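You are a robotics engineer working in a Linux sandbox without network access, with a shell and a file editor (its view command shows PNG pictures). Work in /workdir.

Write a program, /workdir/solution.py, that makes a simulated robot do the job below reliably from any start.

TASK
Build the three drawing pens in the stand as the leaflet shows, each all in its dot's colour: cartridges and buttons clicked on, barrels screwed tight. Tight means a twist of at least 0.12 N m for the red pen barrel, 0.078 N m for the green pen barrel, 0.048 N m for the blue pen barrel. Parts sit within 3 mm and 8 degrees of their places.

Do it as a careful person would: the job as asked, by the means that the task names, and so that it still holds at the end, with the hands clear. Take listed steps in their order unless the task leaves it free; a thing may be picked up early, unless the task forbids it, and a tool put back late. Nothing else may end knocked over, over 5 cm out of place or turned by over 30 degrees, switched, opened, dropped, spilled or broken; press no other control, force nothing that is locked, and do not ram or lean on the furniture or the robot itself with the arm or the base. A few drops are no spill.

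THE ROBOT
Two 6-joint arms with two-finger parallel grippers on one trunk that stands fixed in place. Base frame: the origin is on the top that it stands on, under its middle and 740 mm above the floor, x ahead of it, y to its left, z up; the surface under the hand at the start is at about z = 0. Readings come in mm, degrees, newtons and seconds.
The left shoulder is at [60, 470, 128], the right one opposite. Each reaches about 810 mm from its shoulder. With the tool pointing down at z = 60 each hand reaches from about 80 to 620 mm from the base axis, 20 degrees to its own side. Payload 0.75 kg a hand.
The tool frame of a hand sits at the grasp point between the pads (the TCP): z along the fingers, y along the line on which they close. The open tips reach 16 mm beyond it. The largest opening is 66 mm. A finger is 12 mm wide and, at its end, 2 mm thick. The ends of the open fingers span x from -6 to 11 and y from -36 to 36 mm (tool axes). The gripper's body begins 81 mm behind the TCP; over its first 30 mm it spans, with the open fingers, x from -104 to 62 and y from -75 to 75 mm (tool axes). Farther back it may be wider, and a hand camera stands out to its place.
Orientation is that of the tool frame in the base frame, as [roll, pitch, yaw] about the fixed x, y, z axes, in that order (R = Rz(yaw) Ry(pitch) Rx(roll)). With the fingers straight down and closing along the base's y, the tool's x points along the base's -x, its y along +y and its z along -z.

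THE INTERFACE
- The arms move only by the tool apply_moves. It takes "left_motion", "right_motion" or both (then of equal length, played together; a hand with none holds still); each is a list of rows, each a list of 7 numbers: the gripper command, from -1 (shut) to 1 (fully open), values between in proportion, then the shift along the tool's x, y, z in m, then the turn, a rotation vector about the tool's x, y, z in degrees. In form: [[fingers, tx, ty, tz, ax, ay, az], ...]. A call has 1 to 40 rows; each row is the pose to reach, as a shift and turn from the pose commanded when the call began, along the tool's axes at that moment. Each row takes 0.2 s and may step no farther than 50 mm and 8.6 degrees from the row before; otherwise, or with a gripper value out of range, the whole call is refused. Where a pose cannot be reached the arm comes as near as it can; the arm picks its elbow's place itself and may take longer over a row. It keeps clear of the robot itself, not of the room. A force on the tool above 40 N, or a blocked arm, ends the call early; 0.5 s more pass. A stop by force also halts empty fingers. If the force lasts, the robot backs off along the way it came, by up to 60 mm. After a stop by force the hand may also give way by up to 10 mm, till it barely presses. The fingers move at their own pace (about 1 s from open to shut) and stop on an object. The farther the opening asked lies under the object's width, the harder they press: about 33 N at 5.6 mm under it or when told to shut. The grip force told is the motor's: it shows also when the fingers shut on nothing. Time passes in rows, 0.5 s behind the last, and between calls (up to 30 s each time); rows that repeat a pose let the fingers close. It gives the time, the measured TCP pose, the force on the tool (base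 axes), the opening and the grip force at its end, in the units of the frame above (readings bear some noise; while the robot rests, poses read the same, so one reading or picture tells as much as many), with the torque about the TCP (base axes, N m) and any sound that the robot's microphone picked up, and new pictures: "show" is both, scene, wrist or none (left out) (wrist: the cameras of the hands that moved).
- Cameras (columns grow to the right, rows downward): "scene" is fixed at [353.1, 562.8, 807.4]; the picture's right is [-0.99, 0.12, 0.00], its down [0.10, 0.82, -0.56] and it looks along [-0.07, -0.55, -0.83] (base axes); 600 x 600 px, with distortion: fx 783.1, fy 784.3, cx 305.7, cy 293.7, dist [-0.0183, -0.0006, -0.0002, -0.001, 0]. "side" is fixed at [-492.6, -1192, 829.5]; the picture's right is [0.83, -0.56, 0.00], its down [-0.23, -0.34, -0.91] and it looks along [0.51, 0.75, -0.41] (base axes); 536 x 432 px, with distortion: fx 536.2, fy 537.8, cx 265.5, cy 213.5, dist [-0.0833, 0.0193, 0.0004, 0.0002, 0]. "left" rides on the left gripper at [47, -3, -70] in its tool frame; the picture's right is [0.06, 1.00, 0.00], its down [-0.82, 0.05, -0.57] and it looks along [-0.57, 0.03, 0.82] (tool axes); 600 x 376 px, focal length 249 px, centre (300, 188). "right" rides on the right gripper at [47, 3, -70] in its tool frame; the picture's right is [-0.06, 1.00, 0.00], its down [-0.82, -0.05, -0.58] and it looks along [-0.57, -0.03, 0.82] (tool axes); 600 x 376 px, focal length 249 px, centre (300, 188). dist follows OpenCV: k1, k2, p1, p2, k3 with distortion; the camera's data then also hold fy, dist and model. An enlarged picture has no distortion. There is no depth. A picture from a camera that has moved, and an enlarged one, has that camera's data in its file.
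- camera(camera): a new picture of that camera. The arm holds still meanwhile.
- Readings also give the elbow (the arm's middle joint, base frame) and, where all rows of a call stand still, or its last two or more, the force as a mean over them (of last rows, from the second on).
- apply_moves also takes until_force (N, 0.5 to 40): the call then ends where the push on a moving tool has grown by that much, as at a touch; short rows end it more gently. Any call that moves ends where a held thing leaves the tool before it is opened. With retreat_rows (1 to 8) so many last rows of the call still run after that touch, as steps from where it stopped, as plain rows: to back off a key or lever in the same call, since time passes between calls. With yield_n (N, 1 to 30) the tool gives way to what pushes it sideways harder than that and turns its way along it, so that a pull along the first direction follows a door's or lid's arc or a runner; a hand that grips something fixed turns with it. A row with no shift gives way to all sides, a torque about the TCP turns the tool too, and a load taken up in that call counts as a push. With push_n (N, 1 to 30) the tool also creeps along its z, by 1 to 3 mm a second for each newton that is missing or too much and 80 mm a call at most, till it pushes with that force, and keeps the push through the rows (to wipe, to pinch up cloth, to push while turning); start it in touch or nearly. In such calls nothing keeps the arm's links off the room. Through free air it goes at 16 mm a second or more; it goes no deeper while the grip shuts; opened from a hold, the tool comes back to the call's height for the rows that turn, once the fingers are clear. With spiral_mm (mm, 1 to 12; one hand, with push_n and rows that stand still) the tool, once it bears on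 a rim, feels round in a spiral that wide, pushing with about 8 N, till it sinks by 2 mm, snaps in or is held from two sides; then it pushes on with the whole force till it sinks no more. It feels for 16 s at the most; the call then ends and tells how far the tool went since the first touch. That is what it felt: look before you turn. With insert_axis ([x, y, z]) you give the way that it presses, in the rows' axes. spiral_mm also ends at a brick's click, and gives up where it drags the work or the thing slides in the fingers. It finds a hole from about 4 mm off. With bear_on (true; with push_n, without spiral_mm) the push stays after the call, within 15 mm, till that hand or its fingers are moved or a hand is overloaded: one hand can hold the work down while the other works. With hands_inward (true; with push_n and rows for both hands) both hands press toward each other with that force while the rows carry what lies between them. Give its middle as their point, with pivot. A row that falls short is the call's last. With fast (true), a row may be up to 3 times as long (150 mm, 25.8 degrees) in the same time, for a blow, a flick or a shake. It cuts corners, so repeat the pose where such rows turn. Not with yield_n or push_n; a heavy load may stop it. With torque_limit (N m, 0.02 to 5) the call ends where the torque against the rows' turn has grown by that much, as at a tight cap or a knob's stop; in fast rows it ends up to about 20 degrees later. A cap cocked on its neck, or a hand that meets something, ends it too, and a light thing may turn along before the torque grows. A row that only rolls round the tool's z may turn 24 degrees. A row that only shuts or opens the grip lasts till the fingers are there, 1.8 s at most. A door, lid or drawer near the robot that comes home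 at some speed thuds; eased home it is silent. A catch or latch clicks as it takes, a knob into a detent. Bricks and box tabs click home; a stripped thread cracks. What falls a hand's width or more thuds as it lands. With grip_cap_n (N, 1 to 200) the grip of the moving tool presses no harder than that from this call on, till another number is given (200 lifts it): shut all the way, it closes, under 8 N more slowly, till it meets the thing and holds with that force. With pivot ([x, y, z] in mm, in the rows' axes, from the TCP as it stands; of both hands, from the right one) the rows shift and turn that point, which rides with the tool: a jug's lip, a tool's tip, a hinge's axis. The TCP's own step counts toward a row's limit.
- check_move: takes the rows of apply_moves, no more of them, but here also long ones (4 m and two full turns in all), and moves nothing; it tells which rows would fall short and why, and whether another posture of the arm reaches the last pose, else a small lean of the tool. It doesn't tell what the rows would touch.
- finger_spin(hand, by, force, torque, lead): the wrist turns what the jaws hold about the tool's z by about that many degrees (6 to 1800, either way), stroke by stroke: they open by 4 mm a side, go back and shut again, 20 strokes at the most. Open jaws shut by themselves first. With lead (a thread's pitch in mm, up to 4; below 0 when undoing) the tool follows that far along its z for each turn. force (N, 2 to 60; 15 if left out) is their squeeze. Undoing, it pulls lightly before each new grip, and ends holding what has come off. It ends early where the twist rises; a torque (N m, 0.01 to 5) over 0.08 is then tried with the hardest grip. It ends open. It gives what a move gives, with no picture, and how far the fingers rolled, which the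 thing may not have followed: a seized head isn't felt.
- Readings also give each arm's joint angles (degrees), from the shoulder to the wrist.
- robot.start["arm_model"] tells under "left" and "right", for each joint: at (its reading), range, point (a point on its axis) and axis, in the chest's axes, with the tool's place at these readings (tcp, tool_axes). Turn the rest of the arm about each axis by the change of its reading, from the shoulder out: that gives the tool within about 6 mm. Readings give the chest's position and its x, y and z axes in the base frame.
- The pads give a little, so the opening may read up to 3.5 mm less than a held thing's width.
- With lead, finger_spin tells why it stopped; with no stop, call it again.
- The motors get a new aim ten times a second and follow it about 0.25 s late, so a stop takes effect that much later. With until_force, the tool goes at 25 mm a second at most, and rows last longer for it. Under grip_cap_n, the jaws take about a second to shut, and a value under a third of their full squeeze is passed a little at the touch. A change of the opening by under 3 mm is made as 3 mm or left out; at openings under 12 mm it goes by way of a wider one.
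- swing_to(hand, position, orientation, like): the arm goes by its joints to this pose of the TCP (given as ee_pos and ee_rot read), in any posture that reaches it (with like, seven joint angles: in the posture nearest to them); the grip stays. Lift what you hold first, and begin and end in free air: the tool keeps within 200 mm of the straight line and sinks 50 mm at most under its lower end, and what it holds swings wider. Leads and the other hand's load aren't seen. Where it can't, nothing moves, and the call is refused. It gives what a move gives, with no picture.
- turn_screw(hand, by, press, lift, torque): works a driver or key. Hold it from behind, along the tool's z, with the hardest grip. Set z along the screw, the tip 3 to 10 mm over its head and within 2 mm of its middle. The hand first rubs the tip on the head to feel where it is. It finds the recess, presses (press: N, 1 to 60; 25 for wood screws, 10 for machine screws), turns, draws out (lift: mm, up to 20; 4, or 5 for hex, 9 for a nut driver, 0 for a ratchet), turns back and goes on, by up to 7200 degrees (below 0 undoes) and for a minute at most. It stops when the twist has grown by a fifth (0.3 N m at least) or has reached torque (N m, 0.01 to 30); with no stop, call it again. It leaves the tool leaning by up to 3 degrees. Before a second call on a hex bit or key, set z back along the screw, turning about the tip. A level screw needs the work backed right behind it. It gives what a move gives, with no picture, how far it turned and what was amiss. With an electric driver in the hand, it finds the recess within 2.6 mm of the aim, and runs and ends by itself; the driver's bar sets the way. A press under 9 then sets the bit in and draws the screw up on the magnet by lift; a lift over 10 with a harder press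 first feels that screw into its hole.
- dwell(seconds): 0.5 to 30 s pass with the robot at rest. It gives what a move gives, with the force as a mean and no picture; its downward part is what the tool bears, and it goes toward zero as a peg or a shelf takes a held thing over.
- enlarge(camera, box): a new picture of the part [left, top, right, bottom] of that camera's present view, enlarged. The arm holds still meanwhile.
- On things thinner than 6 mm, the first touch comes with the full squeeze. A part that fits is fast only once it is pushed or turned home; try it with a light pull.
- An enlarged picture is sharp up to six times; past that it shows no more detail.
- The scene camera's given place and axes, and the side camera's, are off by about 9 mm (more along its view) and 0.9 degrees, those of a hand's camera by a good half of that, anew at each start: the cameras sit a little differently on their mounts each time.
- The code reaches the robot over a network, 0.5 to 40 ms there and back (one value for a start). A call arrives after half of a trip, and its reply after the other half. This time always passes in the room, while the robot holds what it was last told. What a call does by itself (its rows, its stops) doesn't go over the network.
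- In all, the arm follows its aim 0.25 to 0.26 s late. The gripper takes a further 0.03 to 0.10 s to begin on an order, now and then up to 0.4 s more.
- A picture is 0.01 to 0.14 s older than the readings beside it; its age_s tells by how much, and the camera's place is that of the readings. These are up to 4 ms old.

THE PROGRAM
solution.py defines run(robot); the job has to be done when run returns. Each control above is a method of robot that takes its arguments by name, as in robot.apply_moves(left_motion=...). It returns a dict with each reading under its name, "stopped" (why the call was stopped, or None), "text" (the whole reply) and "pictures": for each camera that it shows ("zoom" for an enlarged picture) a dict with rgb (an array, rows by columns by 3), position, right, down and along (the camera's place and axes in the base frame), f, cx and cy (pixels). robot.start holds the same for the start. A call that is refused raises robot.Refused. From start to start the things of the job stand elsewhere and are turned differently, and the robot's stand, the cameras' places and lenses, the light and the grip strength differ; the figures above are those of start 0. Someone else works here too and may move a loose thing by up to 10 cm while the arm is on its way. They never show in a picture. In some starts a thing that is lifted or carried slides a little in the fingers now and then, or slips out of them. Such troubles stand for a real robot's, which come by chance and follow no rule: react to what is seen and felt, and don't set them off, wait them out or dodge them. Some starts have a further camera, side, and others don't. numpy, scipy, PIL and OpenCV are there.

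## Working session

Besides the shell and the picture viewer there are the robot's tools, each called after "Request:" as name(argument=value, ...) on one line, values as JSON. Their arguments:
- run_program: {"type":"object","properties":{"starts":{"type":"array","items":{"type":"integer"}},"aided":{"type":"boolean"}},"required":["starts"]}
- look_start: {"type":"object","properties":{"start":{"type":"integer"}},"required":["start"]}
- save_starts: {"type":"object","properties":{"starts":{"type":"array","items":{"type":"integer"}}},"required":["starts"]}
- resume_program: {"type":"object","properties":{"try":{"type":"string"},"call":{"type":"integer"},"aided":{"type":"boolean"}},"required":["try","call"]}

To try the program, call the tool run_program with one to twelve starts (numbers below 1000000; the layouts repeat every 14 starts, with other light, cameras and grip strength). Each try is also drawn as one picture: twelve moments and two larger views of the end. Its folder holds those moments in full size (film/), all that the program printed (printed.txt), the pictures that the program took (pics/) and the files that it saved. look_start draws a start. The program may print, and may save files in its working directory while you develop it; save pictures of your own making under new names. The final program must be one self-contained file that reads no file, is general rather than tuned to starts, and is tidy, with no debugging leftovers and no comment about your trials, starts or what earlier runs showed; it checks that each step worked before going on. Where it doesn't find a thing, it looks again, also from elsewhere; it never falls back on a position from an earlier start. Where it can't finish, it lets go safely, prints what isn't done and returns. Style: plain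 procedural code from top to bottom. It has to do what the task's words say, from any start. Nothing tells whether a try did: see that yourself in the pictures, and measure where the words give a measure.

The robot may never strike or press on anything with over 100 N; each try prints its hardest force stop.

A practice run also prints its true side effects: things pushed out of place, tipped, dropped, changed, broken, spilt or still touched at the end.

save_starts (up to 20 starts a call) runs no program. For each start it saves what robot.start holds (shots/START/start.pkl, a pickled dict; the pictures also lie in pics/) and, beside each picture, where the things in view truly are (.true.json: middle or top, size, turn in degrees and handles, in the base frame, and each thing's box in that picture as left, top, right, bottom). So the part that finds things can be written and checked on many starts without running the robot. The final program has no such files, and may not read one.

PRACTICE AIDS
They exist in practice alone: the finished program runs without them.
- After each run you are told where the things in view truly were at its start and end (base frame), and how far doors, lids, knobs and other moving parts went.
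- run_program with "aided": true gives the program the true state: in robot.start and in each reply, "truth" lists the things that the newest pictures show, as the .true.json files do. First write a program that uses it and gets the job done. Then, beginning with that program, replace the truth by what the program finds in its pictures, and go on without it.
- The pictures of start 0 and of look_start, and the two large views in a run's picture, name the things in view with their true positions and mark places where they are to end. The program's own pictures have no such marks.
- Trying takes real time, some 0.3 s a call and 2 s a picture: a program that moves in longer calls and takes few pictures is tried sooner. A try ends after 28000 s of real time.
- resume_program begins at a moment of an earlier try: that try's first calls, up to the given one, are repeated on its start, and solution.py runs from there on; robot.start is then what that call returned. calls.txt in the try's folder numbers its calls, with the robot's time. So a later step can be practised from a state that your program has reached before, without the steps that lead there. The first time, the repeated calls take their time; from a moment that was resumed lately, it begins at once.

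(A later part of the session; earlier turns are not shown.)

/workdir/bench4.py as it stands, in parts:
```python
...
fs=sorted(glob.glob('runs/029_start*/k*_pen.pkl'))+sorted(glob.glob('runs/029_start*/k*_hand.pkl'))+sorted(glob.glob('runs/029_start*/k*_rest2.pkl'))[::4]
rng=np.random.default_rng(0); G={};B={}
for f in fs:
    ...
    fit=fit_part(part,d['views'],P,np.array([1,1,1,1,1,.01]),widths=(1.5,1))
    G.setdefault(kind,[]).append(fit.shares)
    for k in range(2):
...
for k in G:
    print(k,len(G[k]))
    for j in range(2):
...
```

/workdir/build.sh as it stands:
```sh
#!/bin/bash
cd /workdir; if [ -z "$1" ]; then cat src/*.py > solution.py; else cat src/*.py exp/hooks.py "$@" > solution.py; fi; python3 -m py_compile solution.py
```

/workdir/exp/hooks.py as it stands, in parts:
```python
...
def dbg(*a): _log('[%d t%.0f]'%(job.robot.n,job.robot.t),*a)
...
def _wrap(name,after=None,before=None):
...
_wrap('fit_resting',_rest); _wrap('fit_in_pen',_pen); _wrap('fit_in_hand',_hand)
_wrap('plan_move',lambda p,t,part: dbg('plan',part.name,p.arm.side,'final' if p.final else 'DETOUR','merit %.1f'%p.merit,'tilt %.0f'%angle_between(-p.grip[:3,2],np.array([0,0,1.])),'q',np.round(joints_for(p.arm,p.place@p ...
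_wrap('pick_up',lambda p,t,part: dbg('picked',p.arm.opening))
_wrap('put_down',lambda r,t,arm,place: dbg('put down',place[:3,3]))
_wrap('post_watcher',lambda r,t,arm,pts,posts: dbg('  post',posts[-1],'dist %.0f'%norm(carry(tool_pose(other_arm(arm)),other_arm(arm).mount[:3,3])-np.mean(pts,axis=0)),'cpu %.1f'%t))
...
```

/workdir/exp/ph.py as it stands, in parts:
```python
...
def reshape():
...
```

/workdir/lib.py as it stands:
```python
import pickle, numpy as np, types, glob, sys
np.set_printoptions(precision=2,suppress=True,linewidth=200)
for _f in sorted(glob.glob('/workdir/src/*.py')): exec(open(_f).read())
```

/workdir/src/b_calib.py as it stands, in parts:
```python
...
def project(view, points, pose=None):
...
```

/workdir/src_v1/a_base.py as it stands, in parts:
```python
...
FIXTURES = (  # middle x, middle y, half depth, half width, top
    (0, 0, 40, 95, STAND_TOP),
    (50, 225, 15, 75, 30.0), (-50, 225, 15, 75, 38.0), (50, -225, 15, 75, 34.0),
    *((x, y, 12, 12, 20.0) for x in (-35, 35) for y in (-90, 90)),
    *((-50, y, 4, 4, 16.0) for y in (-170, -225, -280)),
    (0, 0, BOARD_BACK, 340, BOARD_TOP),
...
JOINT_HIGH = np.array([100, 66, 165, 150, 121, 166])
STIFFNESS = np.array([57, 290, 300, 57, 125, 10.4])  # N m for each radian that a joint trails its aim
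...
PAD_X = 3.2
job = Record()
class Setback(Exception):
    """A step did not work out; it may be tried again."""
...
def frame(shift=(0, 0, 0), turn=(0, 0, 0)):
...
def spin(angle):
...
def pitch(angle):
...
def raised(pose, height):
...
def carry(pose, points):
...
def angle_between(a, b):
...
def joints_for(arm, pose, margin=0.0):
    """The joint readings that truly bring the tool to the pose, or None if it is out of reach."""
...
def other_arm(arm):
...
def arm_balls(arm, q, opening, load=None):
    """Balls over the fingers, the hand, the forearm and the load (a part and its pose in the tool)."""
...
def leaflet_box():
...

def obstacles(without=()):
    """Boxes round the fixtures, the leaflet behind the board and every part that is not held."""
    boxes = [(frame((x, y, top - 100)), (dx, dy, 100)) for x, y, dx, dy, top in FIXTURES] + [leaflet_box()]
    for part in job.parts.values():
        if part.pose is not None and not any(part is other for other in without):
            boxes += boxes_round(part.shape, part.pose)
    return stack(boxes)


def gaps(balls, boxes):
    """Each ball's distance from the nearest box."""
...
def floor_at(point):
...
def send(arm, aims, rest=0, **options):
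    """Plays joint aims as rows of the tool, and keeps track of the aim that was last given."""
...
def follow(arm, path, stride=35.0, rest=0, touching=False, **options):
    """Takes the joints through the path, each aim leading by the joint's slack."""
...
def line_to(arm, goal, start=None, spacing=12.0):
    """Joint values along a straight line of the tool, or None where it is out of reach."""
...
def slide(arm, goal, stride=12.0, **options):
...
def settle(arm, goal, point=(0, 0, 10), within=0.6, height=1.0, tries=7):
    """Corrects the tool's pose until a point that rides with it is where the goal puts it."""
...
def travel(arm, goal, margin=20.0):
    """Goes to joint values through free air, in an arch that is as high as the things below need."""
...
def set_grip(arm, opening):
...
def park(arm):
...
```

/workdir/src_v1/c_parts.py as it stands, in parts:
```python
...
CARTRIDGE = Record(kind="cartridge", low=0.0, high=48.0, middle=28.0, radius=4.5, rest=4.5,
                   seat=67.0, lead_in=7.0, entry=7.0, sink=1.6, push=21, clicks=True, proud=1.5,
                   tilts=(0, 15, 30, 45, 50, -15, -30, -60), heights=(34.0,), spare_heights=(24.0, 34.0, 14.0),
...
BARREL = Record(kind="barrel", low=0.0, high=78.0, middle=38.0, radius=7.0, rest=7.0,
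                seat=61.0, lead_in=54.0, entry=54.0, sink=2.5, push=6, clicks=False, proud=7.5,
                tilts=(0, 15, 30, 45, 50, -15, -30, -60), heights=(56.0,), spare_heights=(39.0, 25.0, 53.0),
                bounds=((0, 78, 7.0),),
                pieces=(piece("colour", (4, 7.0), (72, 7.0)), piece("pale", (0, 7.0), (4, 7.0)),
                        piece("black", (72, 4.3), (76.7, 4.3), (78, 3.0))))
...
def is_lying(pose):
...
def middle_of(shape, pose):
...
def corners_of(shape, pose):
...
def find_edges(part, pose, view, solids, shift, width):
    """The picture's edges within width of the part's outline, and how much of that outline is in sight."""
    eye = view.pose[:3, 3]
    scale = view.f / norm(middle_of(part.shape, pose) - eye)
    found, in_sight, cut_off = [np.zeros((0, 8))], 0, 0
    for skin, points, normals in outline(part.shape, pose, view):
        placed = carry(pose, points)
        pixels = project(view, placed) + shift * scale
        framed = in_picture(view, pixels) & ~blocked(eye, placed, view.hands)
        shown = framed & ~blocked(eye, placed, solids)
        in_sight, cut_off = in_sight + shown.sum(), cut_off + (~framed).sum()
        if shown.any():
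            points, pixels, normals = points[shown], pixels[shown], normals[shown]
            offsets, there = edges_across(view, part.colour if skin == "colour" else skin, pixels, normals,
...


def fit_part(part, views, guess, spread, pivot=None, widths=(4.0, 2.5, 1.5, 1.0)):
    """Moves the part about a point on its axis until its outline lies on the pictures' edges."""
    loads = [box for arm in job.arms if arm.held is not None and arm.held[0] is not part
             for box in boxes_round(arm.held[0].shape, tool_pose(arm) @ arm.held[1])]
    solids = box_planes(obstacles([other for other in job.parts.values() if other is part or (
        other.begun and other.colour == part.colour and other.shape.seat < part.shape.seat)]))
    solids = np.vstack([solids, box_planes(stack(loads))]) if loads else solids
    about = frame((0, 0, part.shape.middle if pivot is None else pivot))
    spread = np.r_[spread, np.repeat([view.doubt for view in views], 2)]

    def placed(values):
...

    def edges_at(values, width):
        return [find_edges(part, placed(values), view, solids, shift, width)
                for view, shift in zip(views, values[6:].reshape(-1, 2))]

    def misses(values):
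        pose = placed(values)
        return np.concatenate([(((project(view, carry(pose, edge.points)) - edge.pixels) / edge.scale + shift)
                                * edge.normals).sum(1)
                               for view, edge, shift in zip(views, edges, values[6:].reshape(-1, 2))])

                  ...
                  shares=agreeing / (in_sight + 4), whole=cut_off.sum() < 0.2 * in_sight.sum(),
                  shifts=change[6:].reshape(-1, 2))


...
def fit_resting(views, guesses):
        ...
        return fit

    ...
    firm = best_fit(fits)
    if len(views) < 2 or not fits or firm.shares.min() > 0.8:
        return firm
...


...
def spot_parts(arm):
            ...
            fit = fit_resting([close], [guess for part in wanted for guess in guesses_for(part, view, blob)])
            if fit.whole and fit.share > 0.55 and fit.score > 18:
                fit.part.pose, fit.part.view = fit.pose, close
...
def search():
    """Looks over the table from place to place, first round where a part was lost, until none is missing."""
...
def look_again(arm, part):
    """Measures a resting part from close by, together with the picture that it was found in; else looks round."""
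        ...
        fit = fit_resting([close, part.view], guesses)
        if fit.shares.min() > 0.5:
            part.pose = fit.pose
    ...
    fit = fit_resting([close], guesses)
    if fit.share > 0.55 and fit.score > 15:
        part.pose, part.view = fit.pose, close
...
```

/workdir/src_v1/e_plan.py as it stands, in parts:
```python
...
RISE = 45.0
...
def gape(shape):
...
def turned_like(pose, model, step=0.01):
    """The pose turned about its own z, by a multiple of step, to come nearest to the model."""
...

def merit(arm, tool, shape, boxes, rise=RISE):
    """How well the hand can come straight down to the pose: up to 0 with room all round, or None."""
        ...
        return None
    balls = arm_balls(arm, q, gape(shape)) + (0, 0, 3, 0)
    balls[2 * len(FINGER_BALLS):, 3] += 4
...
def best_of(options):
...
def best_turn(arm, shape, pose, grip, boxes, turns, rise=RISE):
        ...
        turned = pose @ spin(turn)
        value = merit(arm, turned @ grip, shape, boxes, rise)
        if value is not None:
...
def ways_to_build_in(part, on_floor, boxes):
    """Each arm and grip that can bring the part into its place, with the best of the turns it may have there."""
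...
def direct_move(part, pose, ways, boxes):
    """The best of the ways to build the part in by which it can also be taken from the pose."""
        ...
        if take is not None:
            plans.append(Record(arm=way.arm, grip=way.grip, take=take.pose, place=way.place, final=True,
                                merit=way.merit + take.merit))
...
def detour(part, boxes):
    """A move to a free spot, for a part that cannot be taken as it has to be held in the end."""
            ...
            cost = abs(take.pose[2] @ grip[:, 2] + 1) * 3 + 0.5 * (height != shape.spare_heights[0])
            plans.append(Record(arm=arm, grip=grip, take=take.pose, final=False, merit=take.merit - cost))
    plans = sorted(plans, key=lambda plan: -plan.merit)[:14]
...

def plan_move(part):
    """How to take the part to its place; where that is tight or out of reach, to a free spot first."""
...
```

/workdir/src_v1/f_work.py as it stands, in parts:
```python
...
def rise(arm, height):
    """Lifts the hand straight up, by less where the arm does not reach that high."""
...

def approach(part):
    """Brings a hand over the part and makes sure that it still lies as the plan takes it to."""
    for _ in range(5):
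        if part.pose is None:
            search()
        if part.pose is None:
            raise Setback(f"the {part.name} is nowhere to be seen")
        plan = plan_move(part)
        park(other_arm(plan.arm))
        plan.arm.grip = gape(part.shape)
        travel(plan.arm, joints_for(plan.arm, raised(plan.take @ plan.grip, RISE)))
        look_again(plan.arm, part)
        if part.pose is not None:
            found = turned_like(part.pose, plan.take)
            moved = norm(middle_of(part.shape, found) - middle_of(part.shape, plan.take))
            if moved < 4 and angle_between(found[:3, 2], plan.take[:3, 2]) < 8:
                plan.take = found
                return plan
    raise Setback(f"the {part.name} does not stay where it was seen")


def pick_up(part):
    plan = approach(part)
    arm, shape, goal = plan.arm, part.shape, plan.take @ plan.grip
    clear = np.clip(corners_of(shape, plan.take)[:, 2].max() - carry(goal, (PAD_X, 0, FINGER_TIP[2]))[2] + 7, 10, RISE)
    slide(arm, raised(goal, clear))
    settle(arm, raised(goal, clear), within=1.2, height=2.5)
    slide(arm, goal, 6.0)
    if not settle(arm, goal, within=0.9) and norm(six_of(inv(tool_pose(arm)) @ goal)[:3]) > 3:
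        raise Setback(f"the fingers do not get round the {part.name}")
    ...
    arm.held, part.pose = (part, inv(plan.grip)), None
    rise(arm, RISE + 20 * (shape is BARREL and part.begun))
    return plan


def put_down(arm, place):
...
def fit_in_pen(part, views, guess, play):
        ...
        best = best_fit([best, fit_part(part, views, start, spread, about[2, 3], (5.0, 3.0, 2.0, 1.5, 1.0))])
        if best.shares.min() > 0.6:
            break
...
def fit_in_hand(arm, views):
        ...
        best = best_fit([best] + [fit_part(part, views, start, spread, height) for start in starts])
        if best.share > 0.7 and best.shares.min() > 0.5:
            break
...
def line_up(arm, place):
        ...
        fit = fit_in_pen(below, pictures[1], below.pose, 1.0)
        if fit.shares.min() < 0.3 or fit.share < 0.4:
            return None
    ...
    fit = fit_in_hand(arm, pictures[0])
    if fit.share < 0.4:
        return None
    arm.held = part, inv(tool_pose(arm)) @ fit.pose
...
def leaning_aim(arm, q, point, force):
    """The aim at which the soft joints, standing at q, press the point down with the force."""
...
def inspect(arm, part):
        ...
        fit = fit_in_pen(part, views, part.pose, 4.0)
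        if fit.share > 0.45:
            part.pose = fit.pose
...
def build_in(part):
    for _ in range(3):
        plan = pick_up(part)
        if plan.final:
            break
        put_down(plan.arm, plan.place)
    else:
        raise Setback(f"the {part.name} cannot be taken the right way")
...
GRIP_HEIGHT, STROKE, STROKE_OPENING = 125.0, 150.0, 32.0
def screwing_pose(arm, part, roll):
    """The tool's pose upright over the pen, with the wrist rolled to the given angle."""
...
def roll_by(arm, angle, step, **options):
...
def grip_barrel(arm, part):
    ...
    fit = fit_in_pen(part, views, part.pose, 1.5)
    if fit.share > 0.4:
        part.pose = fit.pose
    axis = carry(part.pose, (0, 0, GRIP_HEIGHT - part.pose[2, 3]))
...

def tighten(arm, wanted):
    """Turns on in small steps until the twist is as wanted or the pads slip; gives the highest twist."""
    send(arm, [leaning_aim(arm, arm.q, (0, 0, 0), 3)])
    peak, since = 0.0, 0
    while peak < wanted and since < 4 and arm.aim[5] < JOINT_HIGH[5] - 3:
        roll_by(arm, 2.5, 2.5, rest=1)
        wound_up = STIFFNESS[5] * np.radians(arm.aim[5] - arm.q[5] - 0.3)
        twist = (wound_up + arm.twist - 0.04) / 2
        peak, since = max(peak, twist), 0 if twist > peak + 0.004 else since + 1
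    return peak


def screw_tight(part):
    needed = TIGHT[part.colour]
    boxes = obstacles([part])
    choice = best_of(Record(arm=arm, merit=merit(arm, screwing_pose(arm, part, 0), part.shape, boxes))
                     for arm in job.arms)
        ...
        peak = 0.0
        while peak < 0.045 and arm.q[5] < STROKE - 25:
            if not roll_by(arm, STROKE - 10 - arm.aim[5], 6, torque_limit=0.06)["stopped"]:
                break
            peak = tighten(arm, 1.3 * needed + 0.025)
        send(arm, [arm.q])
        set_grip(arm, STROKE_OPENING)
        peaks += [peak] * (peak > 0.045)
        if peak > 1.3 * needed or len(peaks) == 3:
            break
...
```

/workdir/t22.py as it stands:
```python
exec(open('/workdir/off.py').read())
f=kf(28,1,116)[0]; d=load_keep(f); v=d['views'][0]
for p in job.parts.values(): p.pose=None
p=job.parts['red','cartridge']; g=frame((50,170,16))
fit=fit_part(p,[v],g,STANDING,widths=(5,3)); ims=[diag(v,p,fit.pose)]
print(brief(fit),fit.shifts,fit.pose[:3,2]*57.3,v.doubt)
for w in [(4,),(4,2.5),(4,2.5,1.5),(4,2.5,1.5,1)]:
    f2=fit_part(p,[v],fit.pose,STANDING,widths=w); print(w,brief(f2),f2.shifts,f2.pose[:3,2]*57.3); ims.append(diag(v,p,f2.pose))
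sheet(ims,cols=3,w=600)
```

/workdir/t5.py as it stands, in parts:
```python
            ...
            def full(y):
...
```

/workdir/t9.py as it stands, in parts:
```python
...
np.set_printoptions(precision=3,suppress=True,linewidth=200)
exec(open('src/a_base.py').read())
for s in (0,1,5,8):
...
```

View /workdir/v/a.png

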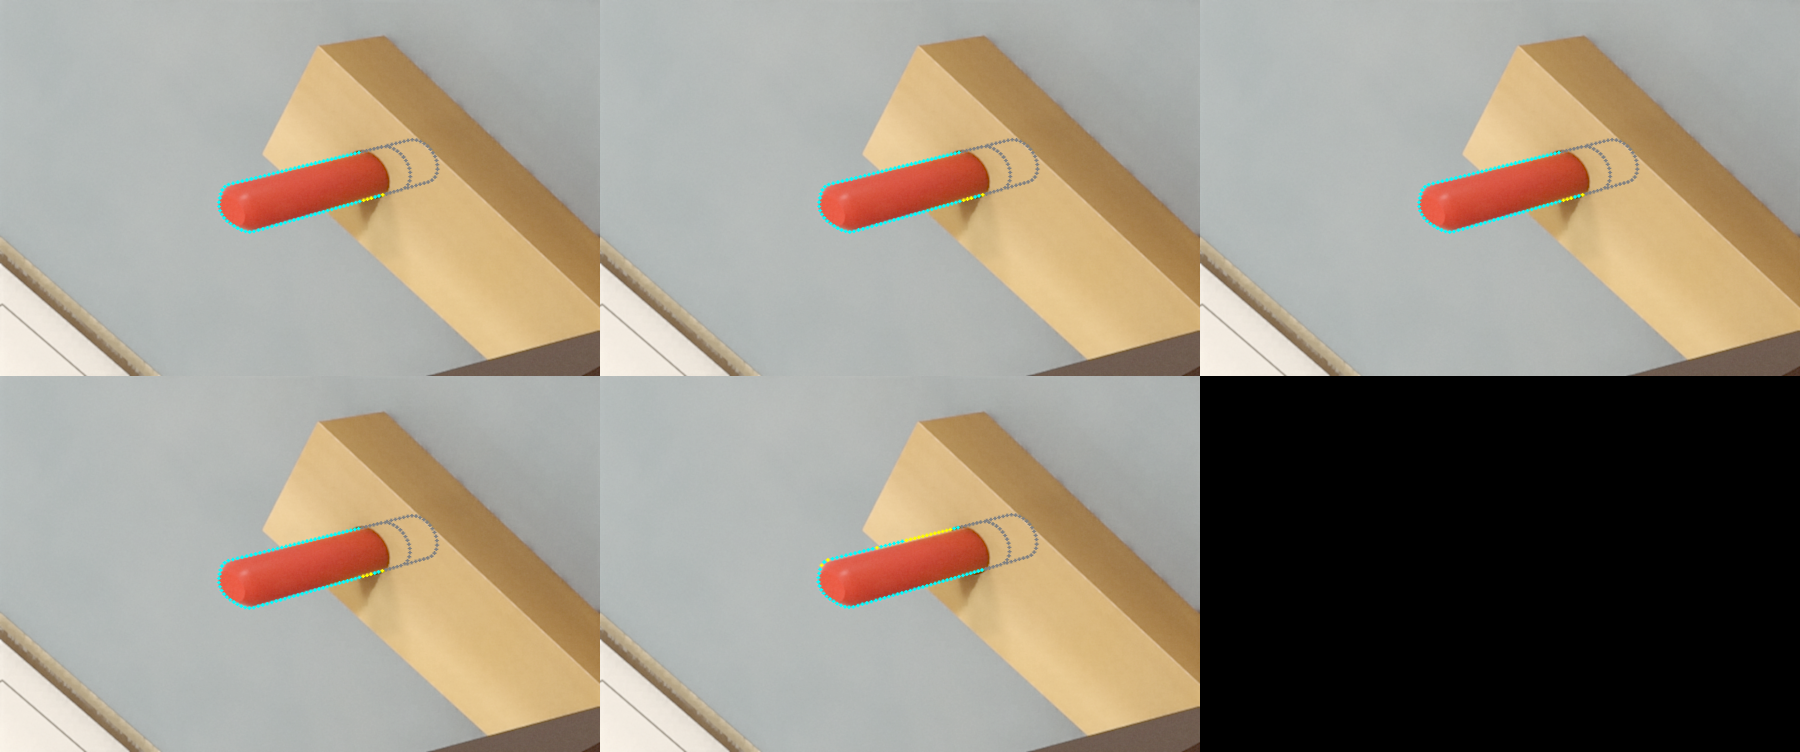

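```bash
cd /workdir && python3 - <<'E'
p='src/c_parts.py'; s=open(p).read()
s=s.replace('''        pixels = project(view, placed) + shift * scale
''','''        pixels = project(view, placed) + (shift[:2] + shift[2] * normals) * scale
''')
s=s.replace('''    """Moves the part about a point on its axis until its outline lies on the pictures' edges."""
''','''    """Moves the part about a point on its axis until its outline lies on the pictures' edges.

    In each picture the outline may also be shifted a little, and narrowed by blur.
    """
''')
s=s.replace('''    spread = np.r_[spread, np.repeat([view.doubt for view in views], 2)]
''','''    spread = np.r_[spread, np.ravel([(view.doubt, view.doubt, 0.08) for view in views])]
''')
s=s.replace('''                for view, shift in zip(views, values[6:].reshape(-1, 2))]''','''                for view, shift in zip(views, values[6:].reshape(-1, 3))]''')
s=s.replace('''        return np.concatenate([(((project(view, carry(pose, edge.points)) - edge.pixels) / edge.scale + shift)
                                * edge.normals).sum(1)
                               for view, edge, shift in zip(views, edges, values[6:].reshape(-1, 2))])''','''        return np.concatenate([(((project(view, carry(pose, edge.points)) - edge.pixels) / edge.scale + shift[:2])
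                                * edge.normals).sum(1) + shift[2]
                               for view, edge, shift in zip(views, edges, values[6:].reshape(-1, 3))])''')
s=s.replace("shifts=change[6:].reshape(-1, 2))","shifts=change[6:].reshape(-1, 3)[:, :2], swell=change[8::3])")
open(p,'w').write(s)
E
sed -i 's/G.setdefault(kind,\[\]).append(fit.shares)/G.setdefault(kind,[]).append(fit.shares); W.setdefault(kind,[]).append(fit.swell)/; s/G={};B={}/G={};B={};W={}/; s/print(k,len(G\[k\]))/print(k,len(G[k]),[np.round(np.percentile([w[j] for w in W[k] if len(w)>j],[0,50,100]),2) for j in (0,1)])/' bench4.py; (python3 bench4.py > b4.txt & python3 t22.py; wait); cat b4.txt
```

```text
red cartridge mid [ 49.6 169.9  43.9] head 65 tilt 0 score 67 share 0.93 [[ 0.   -0.03]] [ 0.04  0.08 57.3 ] 0.5
(4,) red cartridge mid [ 49.6 169.8  43.9] head 66 tilt 0 score 70 share 0.94 [[ 0.   -0.02]] [ 0.05  0.11 57.3 ]
(4, 2.5) red cartridge mid [ 49.7 169.8  43.8] head 68 tilt 0 score 67 share 0.93 [[ 0.   -0.03]] [ 0.04  0.11 57.3 ]
(4, 2.5, 1.5) red cartridge mid [ 49.9 169.7  43.7] head 73 tilt 0 score 67 share 0.93 [[ 0.01 -0.05]] [ 0.03  0.11 57.3 ]
(4, 2.5, 1.5, 1) red cartridge mid [ 50.1 169.7  43.7] head -152 tilt 0 score 65 share 0.92 [[ 0.01 -0.06]] [-0.07 -0.04 57.3 ]
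pen nib unit 11 [array([-0.01,  0.04,  0.06]), array([0.01, 0.06, 0.09])]
   view 0 good [0.49 0.66 0.76 0.87] bad [0.   0.15 0.28]
   view 1 good [0.72 0.81 0.83 0.92] bad [0.18 0.31 0.46]
pen cartridge 6 [array([0.01, 0.03, 0.05]), array([0.06, 0.09, 0.17])]
   view 0 good [0.8  0.81 0.86 0.91] bad [0.   0.1  0.18]
   view 1 good [0.91 0.95 0.95 0.97] bad [0.12 0.48 0.84]
pen barrel 10 [array([-0.04,  0.01,  0.04]), array([0.02, 0.07, 0.11])]
   view 0 good [0.87 0.9  0.91 0.93] bad [0.13 0.38 0.39]
   view 1 good [0.84 0.86 0.89 0.94] bad [0.08 0.38 0.5 ]
hand nib unit 4 [array([0.03, 0.04, 0.05]), array([0.01, 0.04, 0.05])]
   view 0 good [0.81 0.83 0.85 0.9 ] bad [0.   0.18 0.22]
   view 1 good [0.78 0.81 0.83 0.85] bad [0.2  0.33 0.37]
hand cartridge 7 [array([-0.01,  0.01,  0.03]), array([-0.  ,  0.03,  0.05])]
   view 0 good [0.65 0.77 0.82 0.87] bad [0.05 0.29 0.32]
   view 1 good [0.92 0.93 0.95 0.96] bad [0.31 0.66 0.75]
hand barrel 2 [array([-0.06, -0.04, -0.02]), array([0.06, 0.07, 0.09])]
   view 0 good [0.46 0.58 0.71 0.95] bad [0.05 0.22 0.27]
   view 1 good [0.86 0.89 0.91 0.97] bad [0.22 0.37 0.37]
rest2 nib unit 20 [array([-0.02, -0.  ,  0.04]), array([0.01, 0.03, 0.09])]
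   view 0 good [0.61 0.67 0.71 0.81] bad [0.11 0.23 0.27]
   view 1 good [0.7  0.84 0.86 0.93] bad [0.09 0.19 0.33]
rest2 cartridge 1 [array([0.03, 0.03, 0.03]), array([0.1, 0.1, 0.1])]
   view 0 good [0.91 0.91 0.91 0.91] bad [0.09 0.1  0.11]
   view 1 good [0.92 0.92 0.92 0.92] bad [0.01 0.01 0.01]
rest2 barrel 1 [array([-0.05, -0.05, -0.05]), array([0.1, 0.1, 0.1])]
   view 0 good [0.89 0.89 0.89 0.89] bad [0.18 0.22 0.23]
   view 1 good [0.96 0.96 0.96 0.96] bad [0.13 0.22 0.24]
```

```bash
cd /workdir && sed -i 's/view.doubt, view.doubt, 0.08/view.doubt, view.doubt, 0.12/; s/, swell=change\[8::3\])/)/' src/c_parts.py && cat t20.py; cat t21.py; ls runs/028_start4/state*; tail -3 runs/028_start4/calls.txt; python3 - <<'E'
import json,glob
for s in range(14):
    T={t['name']:t for f in glob.glob(f'/workdir/shots/{s}/pics/*.true.json') for t in json.load(open(f))['things']}
    print(s,[(k,v['centre'],v['yaw']) for k,v in T.items() if 'leaflet' in k])
E
```

```text
exec(open('/workdir/off.py').read())
for s in range(int(sys.argv[1]),14,2):
    load_layout(s); out=[]
    for p in job.parts.values():
        if p.pose is None: out.append(p.name+' ?'); continue
        t=time.time()
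        try: pl=plan_move(p); out.append('%s%s:%s%s%.0f/%.1f%s'%(p.colour[0],p.shape.kind[:2],pl.arm.side[0].upper(),'' if pl.final else '*',angle_between(-pl.grip[:3,2],np.array([0,0,1.])),pl.merit,'(%.0fs)'%(time.time()-t) if time.time()-t>3 else ''))
        except Setback as e: out.append(p.name+' NONE')
        p.pose=seat_of(p); p.begun=True
    print(s,' '.join(out),flush=True)
exec(open('/workdir/off.py').read())
ims=[]
def plot(part):
    c=middle_of(part.shape,part.pose); im=np.full((376,600,3),255,np.uint8); k=4
    P=lambda p:np.c_[300-(np.atleast_2d(p)[:,1]-c[1])*k,188-(np.atleast_2d(p)[:,0]-c[0])*k].astype(np.int32)
    for x,y,dx,dy,top in FIXTURES[::-1]:
        cv2.fillConvexPoly(im,P([(x-dx,y-dy),(x+dx,y-dy),(x+dx,y+dy),(x-dx,y+dy)]),(int(250-top*3),)*3)
    for p in job.parts.values():
        if p.pose is not None:
            for b in p.shape.pieces: cv2.fillConvexPoly(im,cv2.convexHull(P(carry(p.pose,b.points))),{'red':(0,0,255),'green':(0,160,0),'blue':(255,0,0)}[p.colour] if b.skin=='colour' else (0,0,0))
    cv2.putText(im,'%d %s %s'%(s,part.name,np.round(c)),(4,370),0,.6,(0,0,0),2); return im
for s,n in [(0,('green','button')),(5,('blue','nib unit')),(4,('green','nib unit')),(7,('red','nib unit')),(10,('red','nib unit')),(8,('blue','button')),(6,('green','nib unit')),(9,('green','nib unit')),(6,('red','button'))]:
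    load_layout(s); d=pickle.load(open(f'runs/028_start{s}/state_found.pkl','rb'))
    for k,p in job.parts.items():
        if p.shape is NIB or (s==8 and k==n): p.pose=d['parts'][k].pose
    if s==8: job.parts[n].pose=lying(BUTTON,(20,-354),-90)
    ims.append(plot(job.parts[n]))
    if n[1]=='button':
        for p in job.parts.values():
            if p.shape is not BUTTON: p.pose=seat_of(p)
    try: pl=plan_move(job.parts[n]); print(s,n,pl.arm.side,pl.final,pl.merit)
    except Setback as e: print(s,e)
sheet(ims,cols=3,w=450)
runs/028_start4/state_cal.pkl
runs/028_start4/state_found.pkl
134 366.1 s apply_moves
135 366.9 s apply_moves
136 371.1 s apply_moves
0 [('drawing pen set leaflet', [610.0, 40.0, 133.0], -90.0)]
1 []
2 []
3 []
4 []
5 []
6 []
7 []
8 []
9 []
10 []
11 [('drawing pen set leaflet', [610.0, 40.0, 133.0], -90.0)]
12 []
13 []
```

```bash
cd /workdir && ls runs/029_start3 | grep -v "^k0\|state_"; cat > t22.py <<'E'
exec(open('/workdir/off.py').read())
for s in (3,1):
  last=None
  for f in sorted(glob.glob(f'runs/029_start{s}/k*.pkl')):
    t=pickle.load(open(f,'rb'))['truth'].get('drawing pen set leaflet')
    if t and (t['centre'],t['yaw'])!=last: last=(t['centre'],t['yaw']); print(f,t)
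E
python3 t22.py; python3 t21.py
```

```text
calls.txt
film
film.png
log.txt
pics
printed.txt
solution.py
runs/029_start3/k0057_rest1.pkl {'name': 'drawing pen set leaflet', 'centre': [619.0, 15.0, 133.0], 'size': [420.0, 193.0, 265.0], 'yaw': -90.0, 'tilt': 0, 'foot_top_z': [0.0, 265.0]}
runs/029_start1/k0053_rest1.pkl {'name': 'drawing pen set leaflet', 'centre': [560.0, 40.0, 133.0], 'size': [420.0, 193.0, 265.0], 'yaw': -90.0, 'tilt': 0, 'foot_top_z': [0.0, 265.0]}
0 no hand gets at the green button
5 no hand gets at the blue nib unit
4 no hand gets at the green nib unit
7 no hand gets at the red nib unit
10 no hand gets at the red nib unit
8 ('blue', 'button') right True -1.746289563221738
6 ('green', 'nib unit') left False -1.7612869342359665
9 ('green', 'nib unit') left False -6.378232299246188
6 ('red', 'button') right True -3.8853135400297085
```

View /workdir/v/a.png

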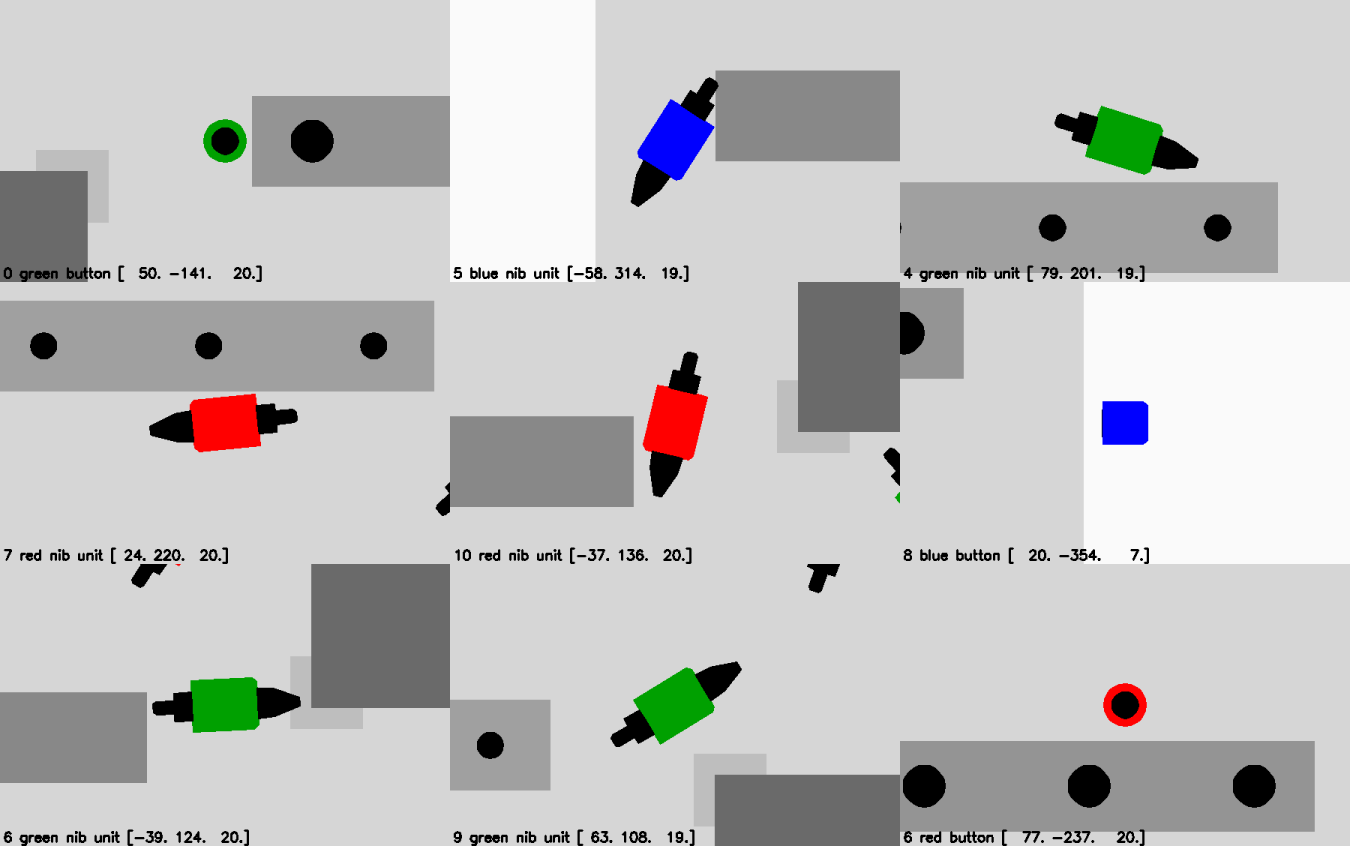

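```bash
cd /workdir && python3 - <<'E'
p='src/a_base.py'; s=open(p).read()
s=s.replace('''def obstacles(without=()):
    """Boxes round the fixtures, the leaflet behind the board and every part that is not held."""
    boxes = [(frame((x, y, top - 100)), (dx, dy, 100)) for x, y, dx, dy, top in FIXTURES] + [leaflet_box()]
''','''def obstacles(without=(), above=-1.0):
    """Boxes round the fixtures, the leaflet behind the board and every part that is not held."""
    boxes = [(frame((x, y, top - 100)), (dx, dy, 100)) for x, y, dx, dy, top in FIXTURES if top > above]
    boxes.append(leaflet_box())
''')
open(p,'w').write(s)

p='src/e_plan.py'; s=open(p).read()
s=s.replace('def merit(arm, tool, shape, boxes, rise=RISE):','def merit(arm, tool, opening, boxes, rise=RISE):')
s=s.replace('balls = arm_balls(arm, q, gape(shape)) + (0, 0, 3, 0)','balls = arm_balls(arm, q, opening) + (0, 0, 3, 0)')
s=s.replace('value = merit(arm, turned @ grip, shape, boxes, rise)','value = merit(arm, turned @ grip, gape(shape), boxes, rise)')
s=s.replace('place=way.place, final=True,','place=way.place, kind="build",')
s=s.replace('take=take.pose, final=False,','take=take.pose, kind="shift",')
a=s.index('def plan_move')
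s=s[:a]+'''def way_out(part, boxes):
    """A stroke of the shut fingers on top of a hemmed-in part that draws it into the open."""
    shape, pose = part.shape, part.pose
    middle = middle_of(shape, pose)
    top = np.r_[middle[:2], middle[2] + shape.rest if is_lying(pose) else corners_of(shape, pose)[:, 2].max()]
    walls = obstacles([part], floor_at(middle))
    balls = np.array([(*carry(pose, (0, 0, z)), radius) for low, high, radius in shape.bounds
                      for z in np.linspace(low + 3, high - 3, 4)])
    strokes = []
    for heading, length in itertools.product(range(0, 360, 15), (16, 26)):
        shift = length * spin(heading)[:3, 0]
        rooms = [gaps(balls + np.r_[share * shift, 0], walls).min() for share in (0, 0.25, 0.5, 1)]
        if min(rooms) > min(rooms[0], 0) - 0.3 and floor_at(middle + shift * (1 + 12 / length)) == floor_at(middle):
            room = gaps(np.r_[middle + shift, shape.radius][None], walls)[0]
            strokes.append(Record(shift=shift, merit=min(room, 22) + rooms[1] - length / 10))
    plans = []
    for stroke in sorted(strokes, key=lambda stroke: -stroke.merit)[:4]:
        for arm, heading, tilt in itertools.product(job.arms, range(0, 360, 20), (0, 20, -20, 40, -40)):
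            tool = frame(top, (0, 0, heading)) @ pitch(180 + tilt) @ frame((5 * np.sign(tilt) - PAD_X, 0, -16))
            merits = [merit(arm, frame(share * stroke.shift) @ tool, 0.0, boxes) for share in (0, 1)]
            if None not in merits:
                plans.append(Record(arm=arm, grip=inv(pose) @ tool, take=pose, place=frame(stroke.shift) @ pose,
                                    kind="drag", merit=stroke.merit / 4 + min(merits) - abs(tilt) / 15))
    return best_of(plans)


def plan_move(part):
    """How to take the part to its place; where that is tight or out of reach, into the open first."""
    boxes = obstacles([part])
    plan = direct_move(part, part.pose, ways_to_build_in(part, is_lying(part.pose), boxes), boxes)
    if plan is None or (plan.merit < -6 and not part.shifted):
        plan = best_of([detour(part, boxes), plan])
    if plan is None or (plan.merit < -8 and not part.shifted):
        plan = way_out(part, boxes) or plan
    if plan is None:
        raise Setback(f"no hand gets at the {part.name}")
    return plan


'''
open(p,'w').write(s)

p='src/f_work.py'; s=open(p).read()
s=s.replace('''def pick_up(part):
    plan = approach(part)
    arm,''','''def drag(part, plan):
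    arm, start = plan.arm, plan.take @ plan.grip
    set_grip(arm, 0.0)
    slide(arm, raised(start, 7))
    settle(arm, raised(start, 7), (PAD_X, 0, 16), within=1.0, height=2.0)
    slide(arm, raised(start, -3.5), 3.0, touching=True)
    path = line_to(arm, raised(plan.place @ plan.grip, -3.5), raised(start, -3.5), 4.0)
    if path is None:
        raise Setback(f"the {arm.side} arm cannot draw the {part.name} out")
    follow(arm, path, 3.0, touching=True)
    part.pose, part.view = plan.place, None
    rise(arm, RISE)


def pick_up(part, plan):
    arm,''')
s=s.replace('''    rise(arm, RISE + 20 * (shape is BARREL and part.begun))
    return plan
''','''    rise(arm, RISE + 20 * (shape is BARREL and part.begun))
''')
s=s.replace('''    for _ in range(3):
        plan = pick_up(part)
        if plan.final:
            break
        put_down(plan.arm, plan.place)
''','''    for _ in range(5):
        plan = approach(part)
        if plan.kind == "drag":
            drag(part, plan)
            continue
        pick_up(part, plan)
        if plan.kind == "build":
            break
        put_down(plan.arm, plan.place)
''')
s=s.replace("merit(arm, screwing_pose(arm, part, 0), part.shape, boxes))","merit(arm, screwing_pose(arm, part, 0), STROKE_OPENING, boxes))")
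s=s.replace("        peaks += [peak] * (peak > 0.045)\n","        if peak > 0.045:\n            peaks.append(peak)\n")
s=s.replace("if best.shares.min() > 0.6:","if best.shares.min() > 0.7:").replace("if best.share > 0.7 and best.shares.min() > 0.5:","if best.share > 0.78 and best.shares.min() > 0.62:")
s=s.replace("if fit.shares.min() < 0.3 or fit.share < 0.4:","if fit.shares.min() < 0.35 or fit.share < 0.5:").replace("    if fit.share < 0.4:\n        return None","    if fit.share < 0.5:\n        return None")
s=s.replace("if fit.share > 0.45:","if fit.share > 0.55:").replace("    if fit.share > 0.4:\n        part.pose","    if fit.share > 0.55:\n        part.pose")
open(p,'w').write(s)

p='src/c_parts.py'; s=open(p).read()
s=s.replace("if fit.whole and fit.share > 0.55 and fit.score > 18:","if fit.whole and fit.share > 0.62 and fit.score > 20:")
s=s.replace("if fit.shares.min() > 0.5:","if fit.shares.min() > 0.45:")
s=s.replace("if fit.share > 0.55 and fit.score > 15:","if fit.share > 0.5 and fit.score > 15:")
s=s.replace("firm.shares.min() > 0.8:","firm.shares.min() > 0.85:")
s=s.replace("seat=67.0, lead_in=7.0, entry=7.0, sink=1.6","seat=67.0, lead_in=7.0, entry=7.0, sink=1.0")
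open(p,'w').write(s)

p='exp/hooks.py'; s=open(p).read()
s=s.replace("'final' if p.final else 'DETOUR'","p.kind").replace("lambda p,t,part: dbg('picked',p.arm.opening)","lambda r,t,part,p: dbg('picked',p.arm.opening)")
s=s.replace("_wrap('put_down'","_wrap('drag',lambda r,t,part,p: dbg('dragged by',(p.place-p.take)[:3,3]))\n_wrap('put_down'")
open(p,'w').write(s)
E
sed -i "s/print(s,n,pl.arm.side,pl.final,pl.merit)/print(s,n,pl.arm.side,pl.kind,round(pl.merit,1),(pl.place-pl.take)[:3,3],np.round(joints_for(pl.arm,pl.take@pl.grip)),(pl.take@pl.grip)[:3,2])/" t21.py; time python3 t21.py
```

```text
0 ('green', 'button') right drag 6.1 [18.38 18.38  0.  ] [47. 34. 75. -0. 71. 47.] [ 0.  0. -1.]
5 ('blue', 'nib unit') left drag 3.8 [-22.52  13.     0.  ] [-33. -14. 144.  -0.  51.   7.] [ 0. -0. -1.]
4 ('green', 'nib unit') left drag 6.7 [26.  0.  0.] [-32.  22.  96.  -0.  62.   8.] [ 0. -0. -1.]
7 ('red', 'nib unit') left drag 6.9 [-26.   0.   0.] [-34.  13. 110.  -0.  57.  26.] [ 0. -0. -1.]
10 ('red', 'nib unit') left drag 5.7 [25.11 -6.73  0.  ] [-50.  15. 108.   0.  58. -10.] [ 0. -0. -1.]
8 ('blue', 'button') right build -1.7 [-12.  286.5 126. ] [  10.   15.  129.   66.   50. -131.] [-0.    0.71 -0.71]
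6 ('green', 'nib unit') left shift -1.8 [ -73.04 -105.86   -0.24] [-51.  17. 107.  -0.  56.  36.] [ 0. -0. -1.]
9 ('green', 'nib unit') left shift -6.4 [-153.18  -99.05    0.82] [-45.  43.  63.   4.  89.  13.] [-0.14  0.23 -0.96]
6 ('red', 'button') right build -3.9 [-69. 297. 121.] [  30.   45.   63.   15.   98. -151.] [-0.5   0.   -0.87]
real	0m5.726s
user	0m5.604s
sys	0m0.129s
```

```bash
cd /workdir && grep -A14 "grip left 13.0 \[  7.98" runs/029_start1/log.txt | cut -c1-120; grep "roll \|grip \|stopped\|tighten" runs/029_start3/log.txt | cut -c1-120; grep "roll " runs/029_start1/log.txt | head -3
```

```text
[986 t2308]   grip left 13.0 [  7.98  -0.76 124.94]
   [987 t2320 apply_moves] stopped in row 35 (left hand): the torque grew by the amount asked; the commanded pose is now
[987 t2320]     roll 293 q6 52.4 lag 0.00 Mz 0.00 open 12.7 [  8.49  -0.06 124.44]
[989 t2322]     roll 2 q6 54.1 lag 0.77 Mz 0.08 open 12.7 [  8.49  -0.16 124.14]
[990 t2323]     roll 2 q6 56.8 lag 0.64 Mz 0.11 open 12.7 [  8.39  -0.16 124.14]
[991 t2324]     roll 2 q6 58.7 lag 1.22 Mz 0.14 open 12.7 [  8.39  -0.06 124.14]
[991 t2324]   tighten 0.133 wanted 0.126
[460 t746]   grip left 12.9 [  7.89  60.44 123.65]
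[462 t760]     roll 294 q6 139.3 lag 0.71 Mz -0.01 open 12.9 [  8.3   60.03 122.87]
[471 t770]   grip left 12.7 [  8.19  59.71 126.19]
[473 t784]     roll 294 q6 139.5 lag 0.52 Mz 0.00 open 12.7 [  8.4   60.32 125.11]
[481 t794]   grip left 13.0 [  8.07  60.61 123.43]
[483 t809]     roll 294 q6 139.5 lag 0.53 Mz 0.05 open 12.9 [  8.64  60.23 122.48]
[491 t819]   grip left 13.0 [  7.29  61.59 123.57]
   [492 t829 apply_moves] stopped in row 35 (left hand): the torque grew by the amount asked; the commanded pose is now 
[492 t829]     roll 294 q6 47.2 lag 0.00 Mz 0.06 open 12.7 [  8.38  60.76 122.8 ]
[494 t830]     roll 2 q6 48.7 lag 0.96 Mz 0.13 open 12.7 [  8.28  60.87 122.48]
[495 t831]     roll 2 q6 50.9 lag 1.26 Mz 0.10 open 12.7 [  8.37  60.66 122.48]
[496 t832]     roll 2 q6 53.3 lag 1.45 Mz 0.09 open 12.7 [  8.46  60.46 122.38]
[497 t833]     roll 2 q6 55.9 lag 1.28 Mz 0.10 open 12.7 [  8.45  60.25 122.29]
[498 t834]     roll 2 q6 58.2 lag 1.51 Mz 0.12 open 12.7 [  8.16  60.26 122.28]
[499 t835]     roll 2 q6 60.6 lag 1.57 Mz 0.11 open 12.7 [  8.15  60.26 122.36]
[500 t836]     roll 2 q6 62.9 lag 1.81 Mz 0.19 open 12.7 [  7.86  60.36 122.37]
[500 t836]   tighten 0.212 wanted 0.181
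[953 t2248]     roll 293 q6 139.2 lag 0.84 Mz 0.05 open 12.7 [  7.63  -0.13 123.16]
[963 t2271]     roll 293 q6 139.5 lag 0.46 Mz 0.08 open 12.7 [  7.72  -0.41 121.98]
[975 t2296]     roll 293 q6 139.6 lag 0.35 Mz 0.02 open 13.0 [  8.1   -0.38 121.22]
```

```bash
cd /workdir && python3 - <<'E'
p='src/f_work.py'; s=open(p).read()
a=s.index('def approach(part)'); b=s.index('def drag(')
s=s[:a]+'''def approach(part):
    """Brings a hand over the part and makes sure that it still lies as the plan takes it to."""
    doubted = np.full(3, np.inf)
    for _ in range(6):
        if part.pose is None:
            search()
        if part.pose is None:
            raise Setback(f"the {part.name} is nowhere to be seen")
        plan, expected = plan_move(part), middle_of(part.shape, part.pose)
        park(other_arm(plan.arm))
        plan.arm.grip = gape(part.shape)
        travel(plan.arm, joints_for(plan.arm, raised(plan.take @ plan.grip, RISE)))
        look_again(plan.arm, part)
        if part.pose is None:
            if norm(expected - doubted) < 2.5:
                part.pose = plan.take
                return plan
            doubted = expected
            continue
        found = turned_like(part.pose, plan.take)
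        if norm(middle_of(part.shape, found) - expected) < 4 and angle_between(found[:3, 2], plan.take[:3, 2]) < 8:
            if plan.kind == "drag":
                plan.place = plan.place @ inv(plan.take) @ found
            plan.take = found
            return plan
    raise Setback(f"the {part.name} does not stay where it was seen")


'''+s[b:]
a=s.index('def tighten('); b=s.index('def screw_tight(')
s=s[:a]+'''def tighten(arm, wanted):
    """Turns on in small steps until the twist is as wanted, or so far that the pads slip; gives the twist reached.

    The twist is told both by the wrist's reading and by how far the soft wrist trails its aim.
    """
    send(arm, [leaning_aim(arm, arm.q, (0, 0, 0), 3)])
    twists, peak = [], 0.0
    while peak < wanted and len(twists) < 13 and arm.aim[5] < JOINT_HIGH[5] - 3:
        roll_by(arm, 2.5, 2.5, rest=1)
        twists.append((STIFFNESS[5] * np.radians(arm.aim[5] - arm.q[5] - 0.4) + arm.twist - 0.03) / 2)
        peak = max(peak, sum(twists[-2:]) / 2)
    return peak


'''+s[b:]
s=s.replace("peak = tighten(arm, 1.3 * needed + 0.025)","peak = tighten(arm, 1.3 * needed + 0.045)")
s=s.replace("while peak < 0.045 and","while peak < 0.06 and").replace("if peak > 0.045:","if peak > 0.06:").replace("if peak > 1.3 * needed or","if peak > 1.3 * needed + 0.02 or")
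open(p,'w').write(s)
E
./build.sh exp/full.py
```

```text
(no output)
```

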